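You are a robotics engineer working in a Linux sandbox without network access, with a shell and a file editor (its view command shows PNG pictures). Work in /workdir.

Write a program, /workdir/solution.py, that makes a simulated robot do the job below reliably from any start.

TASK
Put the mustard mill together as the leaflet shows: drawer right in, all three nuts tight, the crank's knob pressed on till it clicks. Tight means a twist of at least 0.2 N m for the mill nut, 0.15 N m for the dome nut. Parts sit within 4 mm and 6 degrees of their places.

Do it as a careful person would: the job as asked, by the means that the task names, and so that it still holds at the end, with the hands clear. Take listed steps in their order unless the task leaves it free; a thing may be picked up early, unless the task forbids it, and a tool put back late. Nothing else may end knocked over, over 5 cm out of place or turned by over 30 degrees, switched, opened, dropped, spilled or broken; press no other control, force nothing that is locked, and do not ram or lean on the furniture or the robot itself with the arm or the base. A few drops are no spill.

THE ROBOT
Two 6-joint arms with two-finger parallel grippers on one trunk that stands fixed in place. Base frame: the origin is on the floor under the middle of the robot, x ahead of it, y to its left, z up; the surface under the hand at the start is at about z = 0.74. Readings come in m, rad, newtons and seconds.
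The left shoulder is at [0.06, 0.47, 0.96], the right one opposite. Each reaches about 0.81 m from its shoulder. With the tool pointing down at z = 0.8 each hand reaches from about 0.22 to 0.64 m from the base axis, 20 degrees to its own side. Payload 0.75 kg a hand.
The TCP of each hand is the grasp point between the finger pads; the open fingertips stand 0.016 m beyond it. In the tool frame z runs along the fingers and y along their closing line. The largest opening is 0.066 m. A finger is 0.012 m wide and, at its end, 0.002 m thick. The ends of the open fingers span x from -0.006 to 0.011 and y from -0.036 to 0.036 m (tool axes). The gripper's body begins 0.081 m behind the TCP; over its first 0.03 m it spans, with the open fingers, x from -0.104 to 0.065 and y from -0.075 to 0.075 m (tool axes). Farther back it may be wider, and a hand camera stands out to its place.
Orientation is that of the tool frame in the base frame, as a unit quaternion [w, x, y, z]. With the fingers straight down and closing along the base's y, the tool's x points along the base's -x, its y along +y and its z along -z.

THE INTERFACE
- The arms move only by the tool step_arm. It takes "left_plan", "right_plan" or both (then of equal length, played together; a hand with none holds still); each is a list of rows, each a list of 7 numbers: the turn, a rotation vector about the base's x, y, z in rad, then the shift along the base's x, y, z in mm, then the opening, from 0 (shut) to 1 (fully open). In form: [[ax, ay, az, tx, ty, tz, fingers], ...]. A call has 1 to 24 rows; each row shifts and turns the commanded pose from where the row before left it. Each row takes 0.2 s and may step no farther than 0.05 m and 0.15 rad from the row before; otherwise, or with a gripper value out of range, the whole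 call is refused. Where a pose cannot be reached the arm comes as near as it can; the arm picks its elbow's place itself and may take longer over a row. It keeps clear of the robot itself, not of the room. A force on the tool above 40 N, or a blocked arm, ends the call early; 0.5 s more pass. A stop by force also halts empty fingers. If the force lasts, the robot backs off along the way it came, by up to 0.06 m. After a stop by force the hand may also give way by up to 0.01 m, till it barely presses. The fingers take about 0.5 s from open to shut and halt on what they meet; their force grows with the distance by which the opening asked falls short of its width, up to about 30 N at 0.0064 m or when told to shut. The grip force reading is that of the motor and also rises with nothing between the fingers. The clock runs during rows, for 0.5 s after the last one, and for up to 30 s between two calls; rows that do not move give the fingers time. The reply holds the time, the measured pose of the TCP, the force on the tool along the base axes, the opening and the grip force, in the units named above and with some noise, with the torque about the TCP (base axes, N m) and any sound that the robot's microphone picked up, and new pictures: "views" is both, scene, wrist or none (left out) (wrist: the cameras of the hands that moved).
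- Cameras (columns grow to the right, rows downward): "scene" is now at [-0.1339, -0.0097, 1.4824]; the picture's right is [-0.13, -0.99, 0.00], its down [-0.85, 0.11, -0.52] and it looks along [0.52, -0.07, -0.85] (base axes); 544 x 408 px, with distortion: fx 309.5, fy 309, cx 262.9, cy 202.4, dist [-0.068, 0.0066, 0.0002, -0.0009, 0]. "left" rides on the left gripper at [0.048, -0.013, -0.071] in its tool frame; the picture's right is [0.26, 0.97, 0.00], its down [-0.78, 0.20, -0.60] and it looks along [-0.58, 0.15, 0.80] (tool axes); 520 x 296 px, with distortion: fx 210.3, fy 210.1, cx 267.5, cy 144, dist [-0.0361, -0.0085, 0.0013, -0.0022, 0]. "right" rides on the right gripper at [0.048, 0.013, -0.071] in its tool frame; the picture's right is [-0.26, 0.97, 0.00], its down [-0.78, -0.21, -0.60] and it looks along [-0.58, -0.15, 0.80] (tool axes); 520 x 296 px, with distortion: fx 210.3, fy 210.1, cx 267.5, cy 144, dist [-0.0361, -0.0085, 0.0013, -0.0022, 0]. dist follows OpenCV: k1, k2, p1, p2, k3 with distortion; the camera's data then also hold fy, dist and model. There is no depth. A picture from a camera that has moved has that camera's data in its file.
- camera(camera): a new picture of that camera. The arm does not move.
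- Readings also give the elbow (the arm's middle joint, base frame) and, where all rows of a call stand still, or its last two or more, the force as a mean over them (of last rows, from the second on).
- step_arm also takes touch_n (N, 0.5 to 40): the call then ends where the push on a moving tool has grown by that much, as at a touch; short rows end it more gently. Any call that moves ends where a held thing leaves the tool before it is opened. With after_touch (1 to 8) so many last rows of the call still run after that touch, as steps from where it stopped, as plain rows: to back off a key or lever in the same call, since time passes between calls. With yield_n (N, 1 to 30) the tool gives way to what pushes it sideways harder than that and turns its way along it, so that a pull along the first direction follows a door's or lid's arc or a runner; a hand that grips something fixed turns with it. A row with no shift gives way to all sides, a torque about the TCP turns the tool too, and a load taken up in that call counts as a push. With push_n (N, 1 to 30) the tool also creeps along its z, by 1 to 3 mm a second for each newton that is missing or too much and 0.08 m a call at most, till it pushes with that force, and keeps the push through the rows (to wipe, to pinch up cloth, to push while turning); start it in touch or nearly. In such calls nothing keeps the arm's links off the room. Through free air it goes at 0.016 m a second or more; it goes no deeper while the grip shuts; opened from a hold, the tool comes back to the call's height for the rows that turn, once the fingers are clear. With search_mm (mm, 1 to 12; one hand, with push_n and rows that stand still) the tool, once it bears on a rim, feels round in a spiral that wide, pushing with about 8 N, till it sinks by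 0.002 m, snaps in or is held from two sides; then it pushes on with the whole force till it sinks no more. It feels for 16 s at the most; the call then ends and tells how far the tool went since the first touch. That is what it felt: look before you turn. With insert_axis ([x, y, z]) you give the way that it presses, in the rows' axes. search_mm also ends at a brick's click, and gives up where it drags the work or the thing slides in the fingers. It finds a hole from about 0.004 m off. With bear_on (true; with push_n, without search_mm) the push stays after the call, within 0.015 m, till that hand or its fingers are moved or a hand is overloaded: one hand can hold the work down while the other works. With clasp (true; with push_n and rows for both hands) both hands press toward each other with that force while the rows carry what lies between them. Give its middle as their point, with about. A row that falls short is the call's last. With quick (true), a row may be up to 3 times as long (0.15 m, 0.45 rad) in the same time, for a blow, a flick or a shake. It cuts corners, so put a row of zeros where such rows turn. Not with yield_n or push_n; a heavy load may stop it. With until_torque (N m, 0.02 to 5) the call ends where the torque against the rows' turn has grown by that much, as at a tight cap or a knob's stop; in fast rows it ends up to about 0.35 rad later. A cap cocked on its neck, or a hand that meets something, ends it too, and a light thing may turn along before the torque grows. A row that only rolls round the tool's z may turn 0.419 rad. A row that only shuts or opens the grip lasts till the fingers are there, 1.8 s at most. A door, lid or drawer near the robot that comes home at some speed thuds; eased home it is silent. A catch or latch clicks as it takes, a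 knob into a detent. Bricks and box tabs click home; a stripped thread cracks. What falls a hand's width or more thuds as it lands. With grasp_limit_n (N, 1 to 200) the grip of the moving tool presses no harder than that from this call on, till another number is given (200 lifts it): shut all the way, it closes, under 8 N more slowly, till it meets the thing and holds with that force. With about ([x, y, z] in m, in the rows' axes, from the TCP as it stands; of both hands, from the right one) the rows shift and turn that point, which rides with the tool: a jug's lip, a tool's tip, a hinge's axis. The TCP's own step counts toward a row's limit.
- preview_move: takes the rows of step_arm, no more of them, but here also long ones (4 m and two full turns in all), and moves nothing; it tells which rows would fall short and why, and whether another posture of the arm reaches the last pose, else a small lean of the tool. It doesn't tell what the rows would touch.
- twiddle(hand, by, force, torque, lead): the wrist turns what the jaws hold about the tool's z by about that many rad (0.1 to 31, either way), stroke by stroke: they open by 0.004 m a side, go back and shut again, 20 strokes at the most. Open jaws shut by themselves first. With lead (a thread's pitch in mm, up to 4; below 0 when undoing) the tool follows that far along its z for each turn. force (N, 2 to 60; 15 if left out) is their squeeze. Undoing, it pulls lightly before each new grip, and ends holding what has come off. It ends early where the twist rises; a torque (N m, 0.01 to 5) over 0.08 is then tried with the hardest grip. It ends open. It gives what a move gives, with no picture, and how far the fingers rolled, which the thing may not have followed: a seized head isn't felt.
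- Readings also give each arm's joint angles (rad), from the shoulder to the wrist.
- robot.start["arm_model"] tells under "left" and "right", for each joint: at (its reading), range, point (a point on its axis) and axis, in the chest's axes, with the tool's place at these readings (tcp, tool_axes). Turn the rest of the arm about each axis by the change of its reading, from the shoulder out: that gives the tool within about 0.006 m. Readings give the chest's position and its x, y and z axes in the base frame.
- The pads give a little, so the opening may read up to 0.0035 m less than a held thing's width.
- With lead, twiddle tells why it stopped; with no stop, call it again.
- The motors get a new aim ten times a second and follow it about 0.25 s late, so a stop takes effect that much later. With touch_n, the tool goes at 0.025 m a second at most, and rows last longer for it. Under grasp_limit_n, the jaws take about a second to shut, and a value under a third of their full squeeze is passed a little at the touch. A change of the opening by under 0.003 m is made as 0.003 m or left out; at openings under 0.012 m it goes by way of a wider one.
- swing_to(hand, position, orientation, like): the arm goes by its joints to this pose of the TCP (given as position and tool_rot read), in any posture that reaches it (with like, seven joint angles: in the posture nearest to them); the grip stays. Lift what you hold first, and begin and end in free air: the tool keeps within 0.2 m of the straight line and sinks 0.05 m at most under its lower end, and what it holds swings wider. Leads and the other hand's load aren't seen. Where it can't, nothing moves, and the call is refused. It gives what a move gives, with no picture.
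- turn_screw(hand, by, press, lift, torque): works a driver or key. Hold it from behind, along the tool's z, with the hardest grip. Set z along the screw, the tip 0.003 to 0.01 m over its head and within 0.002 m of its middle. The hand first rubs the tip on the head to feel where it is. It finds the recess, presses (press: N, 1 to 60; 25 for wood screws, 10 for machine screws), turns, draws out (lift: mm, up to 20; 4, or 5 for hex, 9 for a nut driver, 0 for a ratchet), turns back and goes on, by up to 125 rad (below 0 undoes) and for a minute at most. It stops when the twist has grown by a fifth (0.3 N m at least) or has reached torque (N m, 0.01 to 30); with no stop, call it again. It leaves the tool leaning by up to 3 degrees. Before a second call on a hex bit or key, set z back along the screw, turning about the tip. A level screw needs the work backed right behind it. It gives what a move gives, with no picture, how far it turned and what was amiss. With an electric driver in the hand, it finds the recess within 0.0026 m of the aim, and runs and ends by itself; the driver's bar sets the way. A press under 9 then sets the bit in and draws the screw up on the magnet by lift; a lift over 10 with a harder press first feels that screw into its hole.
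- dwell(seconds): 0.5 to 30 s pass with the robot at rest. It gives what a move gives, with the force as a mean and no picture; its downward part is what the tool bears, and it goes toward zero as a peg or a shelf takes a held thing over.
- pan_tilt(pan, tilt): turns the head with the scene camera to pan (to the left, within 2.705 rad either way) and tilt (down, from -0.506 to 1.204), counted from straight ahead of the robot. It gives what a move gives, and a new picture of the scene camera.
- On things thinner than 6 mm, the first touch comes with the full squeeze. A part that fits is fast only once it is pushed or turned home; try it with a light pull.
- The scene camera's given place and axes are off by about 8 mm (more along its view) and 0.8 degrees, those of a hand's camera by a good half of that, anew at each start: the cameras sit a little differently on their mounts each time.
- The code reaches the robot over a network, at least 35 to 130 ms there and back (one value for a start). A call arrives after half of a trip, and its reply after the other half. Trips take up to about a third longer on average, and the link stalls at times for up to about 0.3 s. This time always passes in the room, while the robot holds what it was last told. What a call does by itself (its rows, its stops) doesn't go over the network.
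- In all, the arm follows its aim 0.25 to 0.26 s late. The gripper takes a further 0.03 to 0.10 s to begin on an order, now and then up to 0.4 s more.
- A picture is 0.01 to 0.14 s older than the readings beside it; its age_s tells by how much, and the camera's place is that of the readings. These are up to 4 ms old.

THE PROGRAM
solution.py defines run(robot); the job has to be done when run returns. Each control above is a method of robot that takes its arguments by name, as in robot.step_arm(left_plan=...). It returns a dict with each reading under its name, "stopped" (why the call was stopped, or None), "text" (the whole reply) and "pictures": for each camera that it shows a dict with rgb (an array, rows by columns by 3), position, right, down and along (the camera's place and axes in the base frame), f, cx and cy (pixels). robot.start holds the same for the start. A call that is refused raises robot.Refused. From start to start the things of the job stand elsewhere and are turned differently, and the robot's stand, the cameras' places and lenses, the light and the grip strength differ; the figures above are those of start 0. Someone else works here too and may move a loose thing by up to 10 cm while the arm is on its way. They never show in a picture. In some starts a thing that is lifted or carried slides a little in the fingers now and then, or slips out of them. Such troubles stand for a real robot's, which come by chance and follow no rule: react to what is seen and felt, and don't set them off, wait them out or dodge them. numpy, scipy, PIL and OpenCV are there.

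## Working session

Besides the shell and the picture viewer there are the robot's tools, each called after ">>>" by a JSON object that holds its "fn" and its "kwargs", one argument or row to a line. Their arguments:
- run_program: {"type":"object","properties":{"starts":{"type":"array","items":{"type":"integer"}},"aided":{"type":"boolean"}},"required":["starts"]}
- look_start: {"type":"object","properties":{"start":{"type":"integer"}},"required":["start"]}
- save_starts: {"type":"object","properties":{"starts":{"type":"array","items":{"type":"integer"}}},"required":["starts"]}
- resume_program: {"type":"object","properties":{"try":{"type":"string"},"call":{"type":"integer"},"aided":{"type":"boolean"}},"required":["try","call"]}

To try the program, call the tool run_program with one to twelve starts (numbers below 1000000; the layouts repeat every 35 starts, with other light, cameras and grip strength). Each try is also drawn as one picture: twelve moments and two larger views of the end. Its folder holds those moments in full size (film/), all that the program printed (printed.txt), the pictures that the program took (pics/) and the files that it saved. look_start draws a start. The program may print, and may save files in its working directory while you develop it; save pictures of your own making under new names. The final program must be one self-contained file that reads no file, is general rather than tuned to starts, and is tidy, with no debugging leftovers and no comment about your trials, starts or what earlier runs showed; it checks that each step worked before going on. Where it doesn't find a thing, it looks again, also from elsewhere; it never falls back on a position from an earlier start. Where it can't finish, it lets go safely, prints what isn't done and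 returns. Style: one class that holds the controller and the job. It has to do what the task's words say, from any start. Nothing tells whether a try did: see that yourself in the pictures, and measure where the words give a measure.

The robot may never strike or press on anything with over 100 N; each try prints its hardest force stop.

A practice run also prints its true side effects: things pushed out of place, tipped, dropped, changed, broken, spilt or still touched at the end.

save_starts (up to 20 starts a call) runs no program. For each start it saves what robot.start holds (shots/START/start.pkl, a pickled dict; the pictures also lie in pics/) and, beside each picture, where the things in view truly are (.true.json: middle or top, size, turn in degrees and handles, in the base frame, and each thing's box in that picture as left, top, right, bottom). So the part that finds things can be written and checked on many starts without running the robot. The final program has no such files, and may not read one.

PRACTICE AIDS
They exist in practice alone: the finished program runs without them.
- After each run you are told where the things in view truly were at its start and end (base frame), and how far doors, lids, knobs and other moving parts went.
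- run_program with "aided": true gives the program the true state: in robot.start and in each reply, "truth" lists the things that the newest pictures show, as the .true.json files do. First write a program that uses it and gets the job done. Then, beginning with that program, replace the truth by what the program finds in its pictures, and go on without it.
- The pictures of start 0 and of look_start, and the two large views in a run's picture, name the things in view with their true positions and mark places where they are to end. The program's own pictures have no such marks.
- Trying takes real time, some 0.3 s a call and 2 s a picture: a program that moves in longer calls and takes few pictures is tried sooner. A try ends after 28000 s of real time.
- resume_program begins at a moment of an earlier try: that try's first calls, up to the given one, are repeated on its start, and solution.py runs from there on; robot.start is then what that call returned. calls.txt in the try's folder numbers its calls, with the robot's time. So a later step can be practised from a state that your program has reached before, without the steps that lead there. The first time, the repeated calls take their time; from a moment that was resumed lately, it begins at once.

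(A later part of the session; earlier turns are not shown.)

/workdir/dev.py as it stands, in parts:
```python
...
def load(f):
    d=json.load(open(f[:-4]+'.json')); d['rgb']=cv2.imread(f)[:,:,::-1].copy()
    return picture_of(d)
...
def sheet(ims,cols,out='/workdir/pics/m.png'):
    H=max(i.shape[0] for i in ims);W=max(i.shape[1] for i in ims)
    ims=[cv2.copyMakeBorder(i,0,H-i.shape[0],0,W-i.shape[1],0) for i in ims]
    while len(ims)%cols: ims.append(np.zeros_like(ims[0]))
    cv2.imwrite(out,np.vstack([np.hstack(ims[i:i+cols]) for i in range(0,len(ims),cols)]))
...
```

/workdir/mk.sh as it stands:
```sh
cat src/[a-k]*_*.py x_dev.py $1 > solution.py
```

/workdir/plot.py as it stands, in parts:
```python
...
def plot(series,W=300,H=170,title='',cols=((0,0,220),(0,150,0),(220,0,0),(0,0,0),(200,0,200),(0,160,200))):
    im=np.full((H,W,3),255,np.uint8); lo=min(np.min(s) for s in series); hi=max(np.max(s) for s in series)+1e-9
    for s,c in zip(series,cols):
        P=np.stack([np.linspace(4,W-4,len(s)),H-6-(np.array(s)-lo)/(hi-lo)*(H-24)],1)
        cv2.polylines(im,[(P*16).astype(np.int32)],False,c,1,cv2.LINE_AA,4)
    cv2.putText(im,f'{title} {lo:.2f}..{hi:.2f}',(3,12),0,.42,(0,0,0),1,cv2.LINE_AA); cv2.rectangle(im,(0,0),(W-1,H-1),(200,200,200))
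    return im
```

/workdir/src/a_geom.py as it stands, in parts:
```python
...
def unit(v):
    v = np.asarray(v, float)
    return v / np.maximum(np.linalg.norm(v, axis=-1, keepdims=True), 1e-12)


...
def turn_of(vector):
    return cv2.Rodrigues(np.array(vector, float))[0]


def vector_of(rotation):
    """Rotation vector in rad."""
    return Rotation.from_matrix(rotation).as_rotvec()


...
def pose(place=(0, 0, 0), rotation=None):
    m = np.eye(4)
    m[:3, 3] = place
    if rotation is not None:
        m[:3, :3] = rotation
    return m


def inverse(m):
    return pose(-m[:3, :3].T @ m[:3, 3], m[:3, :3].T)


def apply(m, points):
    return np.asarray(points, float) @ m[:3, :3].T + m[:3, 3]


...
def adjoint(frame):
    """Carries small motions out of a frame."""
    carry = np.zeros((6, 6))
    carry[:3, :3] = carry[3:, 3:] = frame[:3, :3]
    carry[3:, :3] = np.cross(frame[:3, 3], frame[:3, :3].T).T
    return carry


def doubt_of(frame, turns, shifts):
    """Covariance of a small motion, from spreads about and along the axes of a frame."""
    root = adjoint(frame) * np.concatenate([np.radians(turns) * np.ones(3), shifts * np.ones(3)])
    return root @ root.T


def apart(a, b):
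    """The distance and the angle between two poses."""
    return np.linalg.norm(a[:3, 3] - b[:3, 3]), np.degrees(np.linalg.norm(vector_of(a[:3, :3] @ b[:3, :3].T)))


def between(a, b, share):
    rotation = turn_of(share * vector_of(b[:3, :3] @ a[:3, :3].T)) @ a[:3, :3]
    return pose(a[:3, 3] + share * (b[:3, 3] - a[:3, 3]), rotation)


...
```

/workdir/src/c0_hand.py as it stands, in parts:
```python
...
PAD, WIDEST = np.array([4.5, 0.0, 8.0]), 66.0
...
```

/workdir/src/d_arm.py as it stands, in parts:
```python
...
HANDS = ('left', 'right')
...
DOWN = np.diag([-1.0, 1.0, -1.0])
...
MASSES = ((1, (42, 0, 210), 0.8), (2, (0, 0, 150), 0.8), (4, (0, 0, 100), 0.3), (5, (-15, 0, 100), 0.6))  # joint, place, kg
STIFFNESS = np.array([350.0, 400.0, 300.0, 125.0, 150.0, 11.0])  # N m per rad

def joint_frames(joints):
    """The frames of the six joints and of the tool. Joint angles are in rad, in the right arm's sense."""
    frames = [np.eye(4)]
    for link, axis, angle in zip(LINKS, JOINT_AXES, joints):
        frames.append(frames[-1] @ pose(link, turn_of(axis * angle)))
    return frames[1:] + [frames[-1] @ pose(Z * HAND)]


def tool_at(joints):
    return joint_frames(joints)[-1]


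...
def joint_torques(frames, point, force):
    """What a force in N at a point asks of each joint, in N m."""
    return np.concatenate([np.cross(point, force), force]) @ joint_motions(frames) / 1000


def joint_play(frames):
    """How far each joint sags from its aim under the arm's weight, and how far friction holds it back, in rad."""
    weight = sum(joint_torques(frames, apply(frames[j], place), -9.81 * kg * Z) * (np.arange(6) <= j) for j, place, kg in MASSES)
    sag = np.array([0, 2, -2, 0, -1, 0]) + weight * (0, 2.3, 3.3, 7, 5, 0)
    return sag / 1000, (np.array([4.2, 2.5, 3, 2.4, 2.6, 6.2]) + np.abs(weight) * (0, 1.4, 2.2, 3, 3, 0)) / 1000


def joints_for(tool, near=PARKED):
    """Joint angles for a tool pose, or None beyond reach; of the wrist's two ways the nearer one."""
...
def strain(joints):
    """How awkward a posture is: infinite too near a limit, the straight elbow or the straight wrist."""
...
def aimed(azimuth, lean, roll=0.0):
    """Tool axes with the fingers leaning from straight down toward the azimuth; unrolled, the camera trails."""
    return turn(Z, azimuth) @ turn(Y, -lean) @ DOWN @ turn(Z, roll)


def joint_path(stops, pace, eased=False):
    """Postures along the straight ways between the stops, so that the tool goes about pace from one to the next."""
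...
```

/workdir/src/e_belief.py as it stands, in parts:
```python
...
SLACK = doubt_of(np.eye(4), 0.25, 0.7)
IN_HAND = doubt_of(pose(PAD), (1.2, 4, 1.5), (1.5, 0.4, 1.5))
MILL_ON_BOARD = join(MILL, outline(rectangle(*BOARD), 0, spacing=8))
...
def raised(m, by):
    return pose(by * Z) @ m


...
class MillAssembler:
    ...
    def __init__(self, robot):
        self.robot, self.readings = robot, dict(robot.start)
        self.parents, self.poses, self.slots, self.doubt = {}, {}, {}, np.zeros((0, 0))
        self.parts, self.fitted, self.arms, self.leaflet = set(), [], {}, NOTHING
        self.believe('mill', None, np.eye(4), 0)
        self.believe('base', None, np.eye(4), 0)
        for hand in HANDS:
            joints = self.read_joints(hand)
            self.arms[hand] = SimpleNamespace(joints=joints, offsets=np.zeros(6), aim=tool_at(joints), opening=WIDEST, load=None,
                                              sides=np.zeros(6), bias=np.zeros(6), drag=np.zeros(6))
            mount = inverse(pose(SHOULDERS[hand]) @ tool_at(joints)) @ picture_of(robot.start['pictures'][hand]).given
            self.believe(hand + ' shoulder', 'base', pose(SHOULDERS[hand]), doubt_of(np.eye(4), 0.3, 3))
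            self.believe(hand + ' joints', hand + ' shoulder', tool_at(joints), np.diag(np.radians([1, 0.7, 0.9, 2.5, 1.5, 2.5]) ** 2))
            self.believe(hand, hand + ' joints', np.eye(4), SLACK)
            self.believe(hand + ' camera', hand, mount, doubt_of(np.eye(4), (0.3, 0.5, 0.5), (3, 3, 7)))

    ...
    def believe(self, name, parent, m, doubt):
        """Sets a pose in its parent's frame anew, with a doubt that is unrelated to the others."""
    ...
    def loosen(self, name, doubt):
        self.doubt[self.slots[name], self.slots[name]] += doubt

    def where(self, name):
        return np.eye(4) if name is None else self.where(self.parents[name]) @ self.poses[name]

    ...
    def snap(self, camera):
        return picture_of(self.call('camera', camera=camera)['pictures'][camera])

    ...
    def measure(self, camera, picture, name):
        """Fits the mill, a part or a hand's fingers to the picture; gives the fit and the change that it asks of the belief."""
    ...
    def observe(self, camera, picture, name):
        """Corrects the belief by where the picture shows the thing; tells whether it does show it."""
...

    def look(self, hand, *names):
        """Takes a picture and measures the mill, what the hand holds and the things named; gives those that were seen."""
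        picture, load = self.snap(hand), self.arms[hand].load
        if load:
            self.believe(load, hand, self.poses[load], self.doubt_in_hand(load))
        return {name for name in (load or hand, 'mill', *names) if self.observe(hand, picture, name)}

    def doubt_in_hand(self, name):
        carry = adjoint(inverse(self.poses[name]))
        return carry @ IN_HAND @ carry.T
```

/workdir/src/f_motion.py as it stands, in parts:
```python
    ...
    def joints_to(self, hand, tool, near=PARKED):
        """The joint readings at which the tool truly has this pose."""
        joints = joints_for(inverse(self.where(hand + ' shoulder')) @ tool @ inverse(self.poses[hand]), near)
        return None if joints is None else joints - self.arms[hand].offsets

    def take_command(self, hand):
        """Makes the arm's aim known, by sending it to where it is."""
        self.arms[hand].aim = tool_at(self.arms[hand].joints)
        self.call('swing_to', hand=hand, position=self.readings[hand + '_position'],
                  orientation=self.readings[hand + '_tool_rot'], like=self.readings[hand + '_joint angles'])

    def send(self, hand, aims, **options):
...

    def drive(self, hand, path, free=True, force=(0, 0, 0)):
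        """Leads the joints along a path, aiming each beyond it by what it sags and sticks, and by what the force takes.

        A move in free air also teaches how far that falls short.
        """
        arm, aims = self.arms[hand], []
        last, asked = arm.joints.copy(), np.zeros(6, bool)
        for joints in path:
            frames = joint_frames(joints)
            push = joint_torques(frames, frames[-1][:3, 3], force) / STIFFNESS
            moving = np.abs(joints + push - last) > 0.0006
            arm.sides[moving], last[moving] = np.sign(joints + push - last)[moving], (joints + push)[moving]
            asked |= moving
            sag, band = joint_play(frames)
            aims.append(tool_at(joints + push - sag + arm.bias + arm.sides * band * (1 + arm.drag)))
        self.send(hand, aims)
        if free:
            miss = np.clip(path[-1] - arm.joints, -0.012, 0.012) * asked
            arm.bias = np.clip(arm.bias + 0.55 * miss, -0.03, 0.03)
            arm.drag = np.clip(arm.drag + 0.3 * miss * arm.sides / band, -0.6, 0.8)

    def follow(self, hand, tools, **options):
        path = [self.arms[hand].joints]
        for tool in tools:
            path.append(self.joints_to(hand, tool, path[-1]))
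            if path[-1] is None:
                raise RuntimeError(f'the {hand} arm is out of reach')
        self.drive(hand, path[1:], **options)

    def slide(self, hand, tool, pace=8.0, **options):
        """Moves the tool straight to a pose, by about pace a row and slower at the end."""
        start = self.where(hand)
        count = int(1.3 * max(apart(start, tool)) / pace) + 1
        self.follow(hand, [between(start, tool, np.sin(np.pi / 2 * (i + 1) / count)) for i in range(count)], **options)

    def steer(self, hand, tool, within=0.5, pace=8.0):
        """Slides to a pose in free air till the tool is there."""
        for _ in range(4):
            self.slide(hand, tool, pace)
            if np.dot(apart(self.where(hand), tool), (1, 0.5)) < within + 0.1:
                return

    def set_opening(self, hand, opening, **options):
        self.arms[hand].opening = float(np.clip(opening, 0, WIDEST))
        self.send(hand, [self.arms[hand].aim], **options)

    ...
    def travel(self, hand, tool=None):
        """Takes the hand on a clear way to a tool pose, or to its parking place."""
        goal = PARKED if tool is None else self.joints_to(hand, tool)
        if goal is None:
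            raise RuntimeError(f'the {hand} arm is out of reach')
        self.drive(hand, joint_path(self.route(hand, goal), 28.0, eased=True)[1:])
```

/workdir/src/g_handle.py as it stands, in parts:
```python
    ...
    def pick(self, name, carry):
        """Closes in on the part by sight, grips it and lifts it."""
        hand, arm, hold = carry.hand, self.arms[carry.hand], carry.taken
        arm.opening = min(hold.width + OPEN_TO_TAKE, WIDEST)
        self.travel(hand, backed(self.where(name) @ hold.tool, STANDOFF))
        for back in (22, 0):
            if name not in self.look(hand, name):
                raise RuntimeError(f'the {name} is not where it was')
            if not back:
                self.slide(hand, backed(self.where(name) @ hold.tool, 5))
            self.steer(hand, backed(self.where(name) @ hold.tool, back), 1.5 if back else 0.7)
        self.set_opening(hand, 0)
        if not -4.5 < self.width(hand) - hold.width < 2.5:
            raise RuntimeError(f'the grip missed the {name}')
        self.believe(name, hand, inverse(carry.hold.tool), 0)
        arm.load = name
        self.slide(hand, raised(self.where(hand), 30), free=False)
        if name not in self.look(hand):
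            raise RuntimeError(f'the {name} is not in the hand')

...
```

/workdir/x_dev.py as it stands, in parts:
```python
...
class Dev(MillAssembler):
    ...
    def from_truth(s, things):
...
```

View /workdir/pics/m.png

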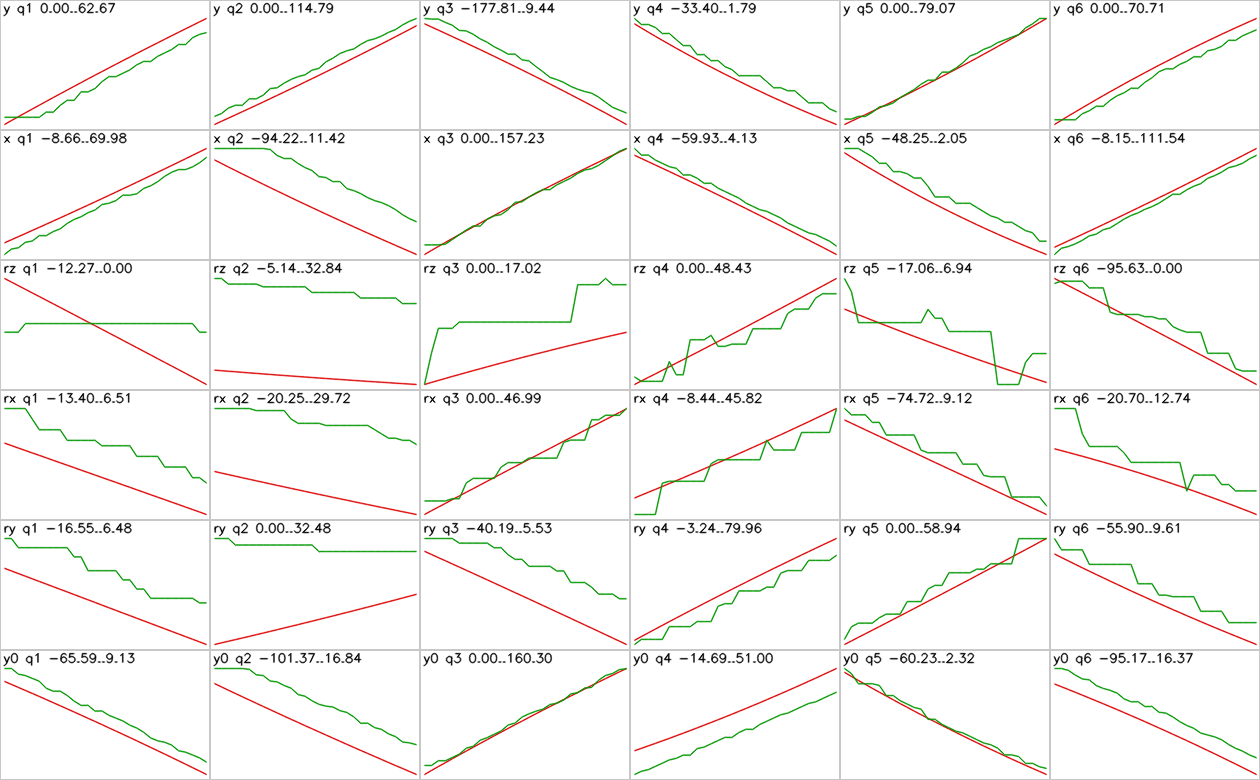

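```bash
cd /workdir && cat > t1.py <<'E'
exec(open('dev.py').read()); from plot import plot
L=pickle.load(open('runs/016_start4/log.pkl','rb'))
D=np.concatenate([L[k] for k in ('rz','rx','ry')])
C=[tool_at(q) for q in D[:,0]]; M=[tool_at(q) for q in D[:,1]]
np.set_printoptions(precision=1)
for i in range(1,len(D)):
    d=vector_of(M[i][:3,:3]@M[i-1][:3,:3].T)*1000
    if np.linalg.norm(d)>3.2: print(i,d,'tool',d@M[i][:3,:3],'rv',(vector_of(M[i][:3,:3])-vector_of(M[i-1][:3,:3]))*1000,'cmd rv',vector_of(C[i][:3,:3])*1000, 'dp',M[i][:3,3]-M[i-1][:3,3])
E
python3 t1.py
```

```text
2 [ 4.1 -2.5  1.5] tool [-2.4 -4.5 -0.3] rv [-0.  -4.1  4.5] cmd rv [-800.8 2496.6  214.5] dp [-0.1  0.3  0.2]
5 [2.  5.7 2.1] tool [-5.4  3.4  0.4] rv [-2.5  4.   5.8] cmd rv [-808.4 2494.5  216.6] dp [-1.2  0.4 -0.6]
6 [-3.5 -4.4  2.1] tool [ 3.7 -1.6 -4.4] rv [-3.6 -3.9 -5.6] cmd rv [-811.  2493.8  217.3] dp [ 0.7 -0.4  0.2]
8 [ 0.6  5.9 13.8] tool [-10.    4.3 -10.3] rv [-18.    0.3   7.9] cmd rv [-816.  2492.4  218.7] dp [-1.8  1.2 -0.4]
12 [-5.3 -2.1  1.2] tool [ 4.3  1.5 -3.7] rv [-3.3 -0.8 -7.2] cmd rv [-826.1 2489.5  221.5] dp [ 0.3 -0.8 -0.1]
15 [ 1.7 -2.2  2.3] tool [-1.1 -2.8 -2. ] rv [-2.1 -3.4  1.8] cmd rv [-833.7 2487.4  223.6] dp [0.3 0.5 0.3]
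17 [1.3 3.2 3.7] tool [-4.4  1.8 -1.9] rv [-4.6  1.2  4.4] cmd rv [-838.7 2485.9  225. ] dp [-0.8  0.5 -0.2]
22 [ 1.7 -3.1 16.4] tool [ -7.4  -3.7 -14.6] rv [-19.9  -9.6   6. ] cmd rv [-851.3 2482.2  228.4] dp [-0.8  1.1 -1.4]
26 [-7.4  3.1  9.7] tool [ -1.2   6.8 -10.4] rv [-15.5   1.4  -4.5] cmd rv [-861.4 2479.2  231.2] dp [-1.2 -0.6 -0.9]
31 [ 4.1 -2.8  0.9] tool [-1.7 -4.7  0. ] rv [ 0.8 -4.2  4. ] cmd rv [-867.3 2475.7  238.1] dp [0.4 0.8 0.4]
34 [10.3  6.7  0.4] tool [-10.9  -1.1   5.5] rv [ 2.9  2.8 16.2] cmd rv [-864.8 2473.7  245.5] dp [-0.5  1.2 -0.2]
36 [ 3.4 -1.9  1.6] tool [-2.  -3.6 -0.7] rv [-0.5 -3.5  3.8] cmd rv [-863.2 2472.4  250.3] dp [-0.3  0.  -1.2]
41 [13.  -0.5  1.2] tool [-9.2 -8.5  3.7] rv [ 3.7 -5.2 16.2] cmd rv [-859.  2469.1  262.5] dp [-0.7  1.5  1.3]
47 [ 7.3 -5.1  1.3] tool [-2.9 -8.5 -0. ] rv [ 1.7 -7.6  6.9] cmd rv [-854.  2465.1  277. ] dp [0.8 1.4 0.8]
49 [2.4 4.4 2.2] tool [-5.1  2.   0.4] rv [-2.2  2.4  5.9] cmd rv [-852.4 2463.7  281.8] dp [-0.2  0.  -0.2]
50 [ 0.8 -2.8 -1.3] tool [ 1.6 -2.7  0.5] rv [ 2.2 -2.4 -0.9] cmd rv [-851.5 2463.1  284.3] dp [ 0.1 -0.6 -1.7]
54 [11.5  0.7  1.5] tool [-9.  -6.6  3.4] rv [ 2.7 -3.8 15. ] cmd rv [-848.2 2460.3  293.9] dp [-1.   1.1 -0.9]
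59 [11.8  5.3 -4.6] tool [-8.5 -3.4 10.2] rv [10.2  2.5 15.5] cmd rv [-844.  2456.8  306. ] dp [-0.6  0.9  0.5]
61 [-5.9  4.6  3.7] tool [-0.2  7.4 -3.9] rv [-7.4  4.9 -3.7] cmd rv [-844.2 2460.5  307.9] dp [-1.  -0.7 -0.7]
65 [1.7 4.7 3.7] tool [-5.5  2.8 -1. ] rv [-4.4  2.4  5.6] cmd rv [-844.5 2467.9  311.9] dp [-0.9  0.7  0.3]
69 [-3.3  7.  -2.2] tool [-0.4  7.4  3.1] rv [ 1.1  8.4 -1.2] cmd rv [-844.8 2475.3  315.9] dp [-1.1 -0.7 -0.7]
72 [-0.5  6.9  2.3] tool [-4.4  5.8  0.1] rv [-3.7  5.7  3.6] cmd rv [-845.1 2480.8  318.9] dp [-0.1 -0.5  0.3]
75 [1.7 5.9 1.9] tool [-5.3  3.6  1. ] rv [-2.1  4.2  5.7] cmd rv [-845.3 2486.4  321.8] dp [-1.1  0.5  1.5]
79 [ 1.7  2.1 -3.2] tool [-0.8  0.4  4.2] rv [4.7 2.5 2.2] cmd rv [-845.6 2493.8  325.8] dp [ 0.7 -0.3  0.5]
81 [4.9 3.5 1.7] tool [-6.1 -0.2  1.4] rv [-0.5  0.9  8.4] cmd rv [-845.8 2497.4  327.8] dp [0.3 0.8 1.5]
85 [-6.3 10.1  2.4] tool [-2.  12.  -0.8] rv [-6.1 10.7 -1.9] cmd rv [-846.1 2504.8  331.8] dp [-1.7 -0.7 -0.3]
89 [ 2.4  2.9 -1.4] tool [-2.5  0.7  3. ] rv [2.5 2.3 4. ] cmd rv [-846.3 2512.2  335.9] dp [-0.4  0.3 -0. ]
```

```bash
cd /workdir && cat > t1.py <<'E'
exec(open('dev.py').read()); from plot import plot
L=pickle.load(open('runs/016_start4/log.pkl','rb'))
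D=np.concatenate([L[k] for k in ('rz','rx','ry')])
C=np.array([tool_at(q)[:3,:3] for q in D[:,0]]); M=np.array([tool_at(q)[:3,:3] for q in D[:,1]])
ims=[]
def row(name,f):
    c,m=f(C),f(M)
    for j in range(c.shape[1]): ims.append(plot([c[:,j]*100,m[:,j]*100],330,150,f'{name}{j}'))
row('q',lambda R:Rotation.from_matrix(R).as_quat())
row('x',lambda R:R[:,:,0]);ims.append(ims[-1]*0)
row('y',lambda R:R[:,:,1]);ims.append(ims[-1]*0)
row('z',lambda R:R[:,:,2]);ims.append(ims[-1]*0)
row('e',lambda R:Rotation.from_matrix(R).as_euler('xyz'));ims.append(ims[-1]*0)
sheet(ims,4)
E
python3 t1.py
```

```text
(no output)
```

View /workdir/pics/m.png

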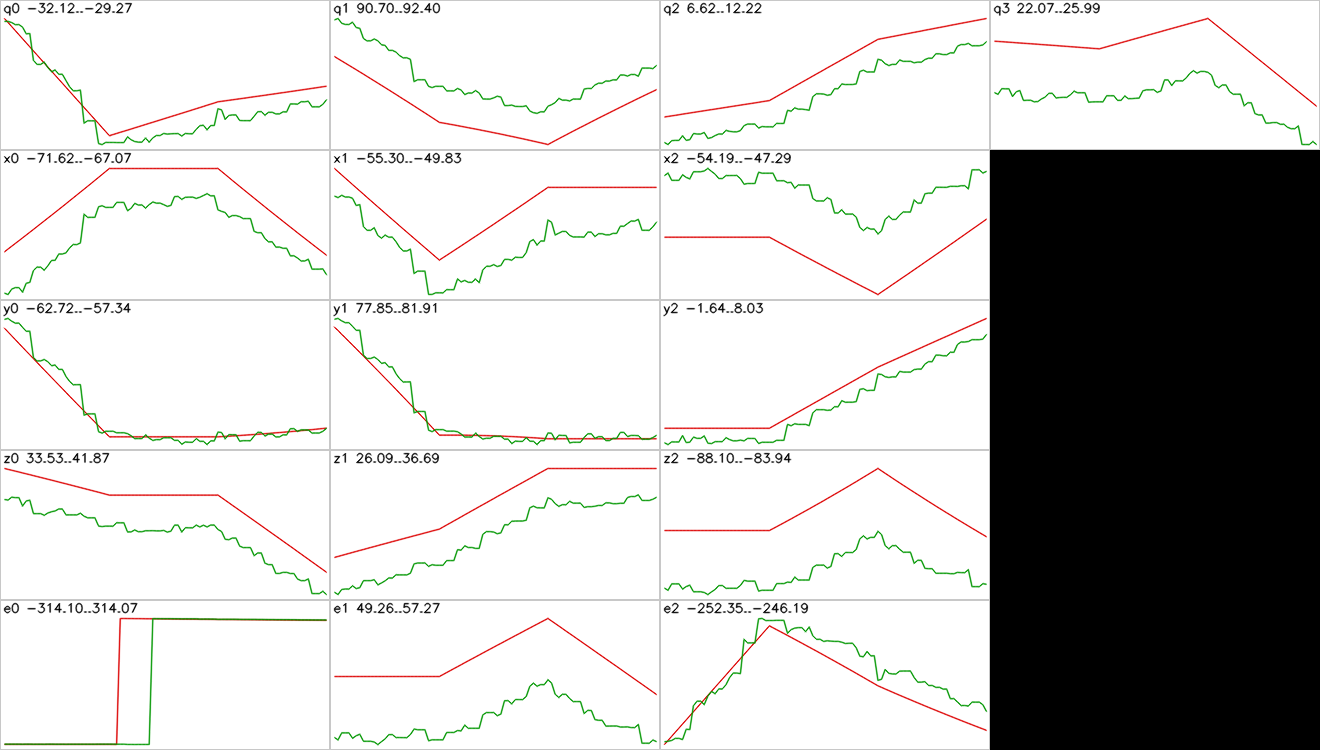

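```bash
cd /workdir && cat > t1.py <<'E'
exec(open('dev.py').read())
L=pickle.load(open('runs/016_start4/log.pkl','rb'))
D=np.concatenate([L[k] for k in ('y','x','rz','rx','ry')]); sets=[(D[:,0],D[:,1],60)]
for r in ('013','014'):
    L=pickle.load(open(f'runs/{r}_start4/log.pkl','rb')); sets.append((np.array([l[1] for l in L]),np.array([l[3] for l in L]),3))
def rnd(x,d): return np.round(x/d)*d
Q={'none':lambda R:R}
for d in (.002,.004,.005,1/128,1/127,.01,.02,1/64):
    Q[f'quat{d:.4f}']=lambda R,d=d:Rotation.from_quat(rnd(Rotation.from_matrix(R).as_quat(),d)).as_matrix()
for d in (.005,.01,.02,1/64,1/128,np.radians(.5),np.radians(1)):
    Q[f'rv{d:.4f}']=lambda R,d=d:turn_of(rnd(vector_of(R),d))
    Q[f'rvD{d:.4f}']=lambda R,d=d:turn_of(rnd(vector_of(R@DOWN.T),d))@DOWN
    for o in ('xyz','zyx','XYZ','ZYZ','zxy','yxz'): Q[f'{o}{d:.4f}']=lambda R,d=d,o=o:Rotation.from_euler(o,rnd(Rotation.from_matrix(R).as_euler(o),d)).as_matrix()
    def svd(R,d=d):
        u,_,v=np.linalg.svd(rnd(R,d)); return u@v
    Q[f'mat{d:.4f}']=svd
    for i,j in itertools.permutations(range(3),2):
        def two(R,d=d,i=i,j=j):
            a=unit(rnd(R[:,i],d)); b=rnd(R[:,j],d); b=unit(b-a*(a@b)); O=np.zeros((3,3)); O[:,i]=a; O[:,j]=b; k=3-i-j; O[:,k]=np.cross(O[:,(k+1)%3],O[:,(k+2)%3]); return O
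        Q[f'two{i}{j}_{d:.4f}']=two
out=[]
for n,f in Q.items():
    sc=[]
    for C,M,skip in sets:
        c=M[0].copy(); E=[]
        for qc,qm in zip(C,M):
            T=tool_at(qc); qc=joints_for(pose(T[:3,3],f(T[:3,:3])),qc); sag,band=joint_play(joint_frames(qc)); c=np.clip(c,qc+sag-band,qc+sag+band); E.append(qm-c)
        sc.append(np.sqrt(np.var(np.array(E)[skip:,3:],0).mean())*1000)
    out.append((np.mean(sc),n,sc))
for o in sorted(out)[:6]: print(o[1],np.array(o[2]))
E
python3 t1.py
```

```text
ZYZ0.0050 [4.73 3.56 4.31]
zxy0.0050 [4.63 3.78 4.27]
none [4.68 3.84 4.2 ]
quat0.0020 [4.97 3.82 3.96]
rv0.0050 [4.52 3.96 4.29]
mat0.0050 [4.86 4.04 4.13]
```

```bash
cd /workdir && cat > t1.py <<'E'
exec(open('dev.py').read())
L=pickle.load(open('runs/011_start4/log.pkl','rb'))
print([r['text'] for n,k,r in L if n=='step_arm'][5][:900])
L=pickle.load(open('runs/016_start4/log.pkl','rb'))
np.set_printoptions(precision=0, suppress=True, linewidth=200,formatter={'float':lambda x:f'{x:4.0f}'})
for i in range(30): print(i,*[(L[k][i,1]-L[k][i-1,1])*1000 if i else '' for k in ('rz','rx','ry')])
E
python3 t1.py; sed -n 1,12p runs/016_start4/calls.txt | cut -c1-250
```

```text
1 0.8 s swing_to
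2 1.6 s swing_to
3 5.4 s step_arm
4 8.6 s step_arm
5 9.3 s step_arm
6 10.1 s step_arm
7 10.9 s step_arm
8 11.6 s step_arm
9 12.4 s step_arm
10 13.2 s step_arm
11 14.0 s step_arm
12 14.8 s step_armTraceback (most recent call last):
  File "/workdir/t1.py", line 3, in <module>
    print([r['text'] for n,k,r in L if n=='step_arm'][5][:900])
           ~^^^^^^^^
KeyError: 'text'
```

```bash
cd /workdir && cat > t1.py <<'E'
exec(open('dev.py').read())
L=pickle.load(open('runs/016_start4/log.pkl','rb'))
np.set_printoptions(precision=0, suppress=True, linewidth=200,formatter={'float':lambda x:f'{x:3.0f}'})
for i in range(1,30): print(f'{i:2d}',*[(L[k][i,1]-L[k][i-1,1])*1000 for k in ('rz','rx','ry','y')])
E
python3 t1.py
```

```text
 1 [  0   0   5  -2  -3   2] [  0   0   0   0  -5   0] [  0   0   0   4   7  -7] [  0   3  -1  -2   0   0]
 2 [  0  -2   4   0  -7   0] [  0   0   0   0   0   0] [ -2   0   0   0   2   0] [  0   6   0   0   2   0]
 3 [  1   0   0   0   0   0] [  0   0   0   0   0   0] [  0  -2   0   0   0   0] [  0   3  -6  -1   0   0]
 4 [  0   0   0   0   0   0] [ -2   0   1  16  -6  -8] [  0   0   0   0   0   0] [  0   0  -5  -2   3   4]
 5 [  0   0   1   9   0  -6] [ -2   0   0   1   0  -4] [  0   0  -2  10   3  -9] [  0   7  -9   0   4   2]
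 6 [  0   0   0  -6   0   0] [  0  -1   7   0 -10   0] [  0   0   0   0   2   0] [  3   0  -1  -2   1   3]
 7 [  0  -1   0   0   0   0] [  0   0   2   0   0   0] [  0   0   0   0   0   0] [  0   4  -6  -2   2   0]
 8 [  0   0   0  16   0 -22] [  0   0   0   0   0   0] [  0   0   0   0   0   0] [  4   7  -8   0   4   4]
 9 [  0   0   0   0   0  -2] [ -2   0   0   0   0   0] [  0   0   0   4   7   0] [  3   1  -6  -3   3   3]
10 [  0   0   0   0   0   0] [  0   0   0   0   0  -2] [ -2   0  -2   0   0   0] [  0   5  -8   0   3   2]
11 [  0   0   0   2   0   0] [  0  -4   5   9 -12  -3] [  0   0   0   0   0   0] [  5   4  -6  -2   4   3]
12 [  0   0   0  -5   3   0] [  0  -2   2   2  -2   0] [ -3   0  -3  12   7 -12] [  0   3  -7   0   3   0]
13 [  0   0   0   0  -2  -2] [  0   0   0   0   0   0] [  0   0  -2   2   2   0] [  2   2   0  -2   0   4]
14 [  0  -2   0   1   0   0] [ -1   0   0   0   0   0] [  0   0   0   0   0   0] [  4   5 -10  -1   6   3]
15 [  0   0   0   0  -3  -2] [  0   0   2   0   0   0] [  0  -2  -3  10   7  -7] [  3   2  -2  -2   0   4]
16 [  0   0   0   0   0   0] [  0  -1   0   0   0   0] [  0   0   0   0   0   0] [  0   7 -10   0   3   2]
17 [  0   0   0   7   0  -7] [  0   0   0   0  -9   0] [ -2   0   0   0   0  -1] [  2   4  -9   0   4   0]
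18 [  0   0   0   0   0  -3] [  0   0   0   0   0   0] [  0   0   0   0   0   0] [  2   5 -10   0   5   3]
19 [  0   0   0   0   0  -2] [ -2   0   0  10   0  -9] [ -2   0  -2   3   2   0] [  3   3  -4  -2   2   2]
20 [  0   0   0   0   0   0] [  0   0   7  -5  -9   5] [  0   0   0   0   0   0] [  2   2  -5  -2   3   3]
21 [  0  -2   0   0   0   0] [  0   0   1   0  -1   0] [ -2   0  -5  11   3  -9] [  0   5  -7   0   2   0]
22 [  0   0   6   7 -12 -19] [  0   0   0   0   0   0] [  0   0   0   2   0   0] [  3   4  -5  -1   3   4]
23 [  0   0   0   2   0   0] [ -2  -2   0   0   0   0] [  0   0   0   0   0   0] [  2   2  -4   0   2   1]
24 [  0   0   0   0   0   0] [  0  -2   9   9 -16  -3] [  0   0  -2   0   0   0] [  2   3  -3  -2   2   2]
25 [  0   0   0   0   0   0] [  0  -2   0   0   0   0] [  0   0  -3   8  14  -7] [  3   4  -7  -2   2   4]
26 [  0   0   1   5   5 -14] [  0   0   2   0   0  -2] [  0   0   0   0   0   0] [  0   3  -9   0   5   0]
27 [  0  -2  -1   2   2  -2] [ -2  -1   0   0   0   0] [  0   0   0   0   0   0] [  4   5  -9   0   3   3]
28 [ -1   0   0   0   0   0] [  0   0   0   0   0   0] [ -1   0  -2   0   0   0] [  2   4  -5  -2   4   2]
29 [  0   0   0   0   0   0] [ -1  -2   3  12  -7   0] [  0   0   0   4   0   0] [  1   3  -5  -1   0   2]
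```

```bash
cd /workdir && python3 - <<'E'
s=open('src/f_motion.py').read()
a=s.index('    def drive('); b=s.index('    def set_opening')
s=s[:a]+'''    def drive(self, hand, path, free=True, force=(0, 0, 0)):
        """Leads the joints along a path, aiming each beyond it by what it sags and sticks, and by what the force takes.

        Slight turns of the aim are left out, as the wrist follows them roughly. A move in free air teaches the rest of the lag.
        """
        arm, aims = self.arms[hand], [self.arms[hand].aim]
        last, sides = arm.joints.copy(), arm.sides.copy()
        for joints in path:
            frames = joint_frames(joints)
            wanted = joints + joint_torques(frames, frames[-1][:3, 3], force) / STIFFNESS
            moving = np.abs(wanted - last) > LEAST_TURN
            arm.sides[moving], last[moving] = np.sign(wanted - last)[moving], wanted[moving]
            sag, band = joint_play(frames)
            aims.append(tool_at(wanted - sag + arm.sides * band * arm.drag + arm.trim))
            if apart(*aims[-2:])[1] < 0.4:
                aims[-1][:3, :3] = aims[-2][:3, :3]
        self.send(hand, aims[1:])
        if free:
            miss = np.clip(path[-1] - arm.joints, -0.008, 0.008)
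            arm.drag = np.clip(arm.drag + 0.1 * miss * (arm.sides - sides) / 2 / band, 0.4, 1.8)
            trim = joints_for(arm.aim, arm.joints) - arm.joints + sag - arm.sides * band * arm.drag
            arm.trim = np.clip(trim, -0.025, 0.025)

    def follow(self, hand, tools, **options):
        path = [self.arms[hand].joints]
        for tool in tools:
            path.append(self.joints_to(hand, tool, path[-1]))
            if path[-1] is None:
                raise RuntimeError(f'the {hand} arm is out of reach')
        self.drive(hand, path[1:], **options)

    def tip(self, hand):
        """The point of the tool's frame that has to be exact: the foot of what it holds, or else the pads' middle."""
        load = self.arms[hand].load
        return self.poses[load][:3, 3] if load else PAD

    def slide(self, hand, tool, pace=8.0, leeway=0.7, **options):
        """Moves the tip straight to where this tool pose has it, by about pace a row; turns within the leeway are left out."""
        start = self.where(hand)
        if apart(start, tool)[1] < leeway:
            tool = pose(apply(tool, self.tip(hand)) - apply(start, self.tip(hand))) @ start
        count = int(1.3 * max(apart(start, tool)) / pace) + 1
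        self.follow(hand, [between(start, tool, np.sin(np.pi / 2 * (i + 1) / count)) for i in range(count)], **options)

    def steer(self, hand, tool, within=0.5, pace=8.0):
        """Slides to a pose in free air till the tip is there."""
        for _ in range(4):
            self.slide(hand, tool, pace)
            if np.linalg.norm(apply(tool, self.tip(hand)) - apply(self.where(hand), self.tip(hand))) < within:
                return

'''+s[b:]
s=s.replace('''        self.drive(hand, joint_path(self.route''','''        self.arms[hand].trim *= 0.5
        self.drive(hand, joint_path(self.route''')
open('src/f_motion.py','w').write(s)
s=open('src/e_belief.py').read()
s=s.replace("bias=np.zeros(6), drag=np.zeros(6)","trim=np.zeros(6), drag=np.ones(6)")
s=s.replace("IN_HAND = doubt_of(pose(PAD), (1.2, 4, 1.5), (1.5, 0.4, 1.5))","GRIPPED, SLIPPED = doubt_of(pose(PAD), (0.6, 0.8, 0.8), (0.7, 0.25, 0.7)), doubt_of(pose(PAD), (1.5, 7, 2), (4, 0.5, 4))")
a=s.index('    def look(')
s=s[:a]+'''    def look(self, hand, *names):
        """Takes a picture and measures what the hand holds, the mill and the things named; gives those that were seen."""
        picture, load = self.snap(hand), self.arms[hand].load
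        if load:
            carry, slot, before = adjoint(inverse(self.poses[load])), self.slots[load], self.doubt.copy()
            self.loosen(load, 0.1 * carry @ GRIPPED @ carry.T)
            steady, kept = self.measure(hand, picture, load)[0].match, self.doubt.copy()
            self.believe(load, hand, self.poses[load], carry @ SLIPPED @ carry.T)
            if self.measure(hand, picture, load)[0].match < steady + 0.1:
                self.doubt = kept
        return {name for name in (load or hand, 'mill', *names) if self.observe(hand, picture, name)}
'''
s=s.replace("carry, slot, before = adjoint(inverse(self.poses[load])), self.slots[load], self.doubt.copy()","carry = adjoint(inverse(self.poses[load]))")
open('src/e_belief.py','w').write(s)
s=open('src/g_handle.py').read()
s=s.replace("self.believe(name, hand, inverse(carry.hold.tool), 0)","""slip = inverse(self.where(hand)) @ self.where(name) @ hold.tool
        slip[1, 3] = 0
        self.believe(name, hand, slip @ inverse(carry.hold.tool), adjoint(carry.hold.tool) @ GRIPPED @ adjoint(carry.hold.tool).T)""")
open('src/g_handle.py','w').write(s)
s=open('src/d_arm.py').read()
s=s.replace("STIFFNESS =","LEAST_TURN = np.array([0.6, 0.8, 1.2, 2.5, 2.0, 4.0]) / 1000  # rad; a joint is not turned back for less\nSTIFFNESS =")
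s=s.replace("(np.array([4.2, 2.5, 3, 2.4, 2.6, 6.2]) + np.abs(weight) * (0, 1.4, 2.2, 3, 3, 0))","(np.array([4.2, 2.5, 2.5, 2.4, 2.6, 5.0]) + np.abs(weight) * (0, 1.25, 1.5, 3, 3, 0))")
open('src/d_arm.py','w').write(s)
E
cat > e4.py <<'E'
def run(robot):
    s = Dev(robot); s.loud = 0; rng = np.random.default_rng(0)
    s.from_truth(robot.start['truth'])
    for h in HANDS: s.take_command(h); s.travel(h)
    for h in HANDS:
        sg = 1 if h == 'left' else -1; E = []
        for i in range(10):
            T = pose((rng.uniform(-120, -20), sg * rng.uniform(60, 200), rng.uniform(190, 220)), aimed(-sg * rng.uniform(0, 60), rng.uniform(25, 40)))
            if strain(s.joints_to(h, raised(T, 20))) > 99: continue
            e = []
            def miss(G): e.append(apply(s.where(h), PAD) - apply(G, PAD))
            s.travel(h, raised(T, 22)); miss(raised(T, 22))
            for up in (14, 8, 3, 0): s.slide(h, raised(T, up), pace=5); miss(raised(T, up))
            for k in range(2):
                T = pose((*rng.normal(0, 1, 2), 0)) @ T
                for up in (7, 3, 0): s.slide(h, raised(T, up), pace=5); miss(raised(T, up))
            E.append(e); print(np.hypot(*np.array(e).T[:2]), s.arms[h].drag)
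        E = np.array(E); print(h, 'lateral rms', np.sqrt((E[..., :2] ** 2).sum(2).mean(0)), 'z rms', np.sqrt((E[..., 2] ** 2).mean(0)))
        s.travel(h)
E
sh mk.sh e4.py
```

```text
(no output)
```

>>> {"fn": "run_program", "kwargs": {
  "starts": [7],
  "aided": true
}}

```text
start 7: the program ran to its end; ended at 272 s after 227 calls; force stops 0; side effects: none; picture: runs/017_start7/film.png
truly, at the start (base frame, m): mill drawer middle [0.371, 0.156, 0.766], turned 102.0 degrees; grinding ring middle [0.337, 0.015, 0.761], turned -114.0 degrees; grinding cone middle [0.499, -0.156, 0.809], turned -124.0 degrees; brass hopper middle [0.544, 0.16, 0.773], turned 115.0 degrees; black pillar middle [0.569, -0.169, 0.777], turned 162.0 degrees; black pillar middle [0.593, -0.279, 0.777], turned -25.0 degrees; mill bridge middle [0.46, 0.273, 0.76], turned -90.0 degrees; red crank middle [0.351, 0.325, 0.761], turned 33.0 degrees; mill nut middle [0.484, -0.257, 0.755], turned 169.0 degrees; mill nut middle [0.467, -0.365, 0.755], turned 131.0 degrees; dome nut middle [0.296, -0.227, 0.757], turned 114.0 degrees; crank knob middle [0.437, -0.305, 0.761], turned 6.0 degrees; mill work board middle [0.44, -0.017, 0.752], turned -90.0 degrees; mill body middle [0.482, -0.017, 0.821], turned -90.0 degrees; mustard mill leaflet middle [0.748, -0.011, 0.873], turned -83.0 degrees
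truly, at the end (base frame, m): mill drawer middle [0.371, 0.156, 0.766], turned 102.0 degrees; grinding ring middle [0.337, 0.015, 0.761], turned -114.0 degrees; grinding cone middle [0.499, -0.156, 0.809], turned -124.0 degrees; brass hopper middle [0.544, 0.16, 0.773], turned 115.0 degrees; black pillar middle [0.569, -0.169, 0.777], turned 162.0 degrees; black pillar middle [0.593, -0.279, 0.777], turned -25.0 degrees; mill bridge middle [0.46, 0.273, 0.76], turned -90.0 degrees; red crank middle [0.351, 0.325, 0.761], turned 33.0 degrees; mill nut middle [0.484, -0.257, 0.755], turned 169.0 degrees; mill nut middle [0.467, -0.365, 0.755], turned 131.0 degrees; dome nut middle [0.296, -0.227, 0.757], turned 114.0 degrees; crank knob middle [0.437, -0.305, 0.761], turned 6.0 degrees
[1.4 0.3 0.6 0.9 0.3 0.8 0.6 0.6 1.6 2.1 1.6] [1.1 1.  1.  0.9 0.7 1.3]
[0.9 0.5 0.7 1.  0.7 0.4 1.5 2.5 1.6 0.6 0.6] [1.  1.  0.8 0.4 0.8 0.9]
[1.1 1.  0.8 1.2 0.3 1.1 1.7 2.2 1.  1.3 0.4] [0.8 1.  0.8 0.4 1.1 0.5]
[0.9 0.9 1.  0.8 0.9 1.2 1.9 1.7 0.4 0.9 1.5] [0.9 1.1 0.8 0.4 0.4 0.6]
[0.3 1.1 0.3 1.3 0.9 0.7 1.  0.5 0.2 1.7 1.9] [0.8 1.1 0.8 0.4 0.4 0.4]
[1.5 0.9 0.3 0.9 1.5 1.3 1.6 0.5 1.  0.9 1.6] [0.9 1.  0.9 0.4 0.6 0.5]
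[0.8 0.5 0.5 0.7 0.4 0.8 1.  0.7 1.8 0.7 1.4] [1.1 1.1 0.8 0.4 0.5 0.7]
[1.  0.8 0.1 0.5 0.6 1.6 0.5 0.8 0.8 0.9 0.8] [1.  1.1 0.7 0.4 0.6 0.8]
[0.1 0.9 1.5 0.7 0.7 0.7 1.1 0.5 1.9 0.7 1. ] [1.1 1.1 0.8 0.4 0.8 0.7]
[0.7 0.9 0.3 0.4 0.2 0.5 0.8 0.2 2.  1.7 0.4] [1.  1.1 0.7 0.4 0.4 0.4]
left lateral rms [1.  0.8 0.7 0.9 0.7 1.  1.3 1.3 1.4 1.3 1.2] z rms [0.9 1.3 0.5 0.4 0.7 1.4 1.3 0.8 0.9 1.3 1.2]
[0.6 0.2 1.3 0.2 0.3 0.4 0.5 0.3 1.  1.2 0.1] [1.  1.  0.9 0.7 0.4 0.9]
[1.7 1.2 1.  0.7 1.9 0.7 1.7 0.5 0.1 1.1 0.2] [1.3 1.  1.  1.5 0.5 1.4]
[0.7 0.4 0.7 0.7 0.3 2.4 1.1 0.9 0.4 0.3 0.8] [1.4 1.1 0.9 0.8 0.4 1.1]
[1.1 1.1 0.3 0.6 0.3 0.3 0.5 0.4 1.5 1.3 1.1] [1.5 1.1 0.8 0.4 0.4 0.6]
[1.6 0.8 1.6 0.2 0.8 0.7 1.8 1.4 1.1 1.  0.6] [1.4 1.1 0.8 0.7 0.5 0.8]
[0.8 1.  0.5 0.4 0.3 1.1 0.8 0.3 0.6 0.2 0.1] [1.5 1.1 0.8 0.5 0.4 0.9]
[0.6 0.6 1.  0.8 0.3 1.4 0.3 0.5 0.5 1.6 0.6] [1.3 1.  1.  0.8 0.9 0.9]
[2.  0.8 0.4 0.2 0.8 0.2 0.3 0.5 0.6 0.5 0.5] [1.3 1.  1.  0.9 0.6 1. ]
[0.4 0.3 0.2 0.3 0.3 1.6 0.7 1.6 0.2 0.5 0.2] [1.4 1.  0.9 0.4 0.4 0.6]
[1.2 1.1 1.2 0.8 0.8 1.4 0.4 0.1 0.5 1.3 1.1] [1.4 1.  0.9 0.5 0.6 0.6]
right lateral rms [1.2 0.8 0.9 0.6 0.8 1.2 1.  0.8 0.8 1.  0.7] z rms [1.  0.4 0.4 0.6 0.6 0.9 1.1 0.5 0.8 1.  0.8]
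```

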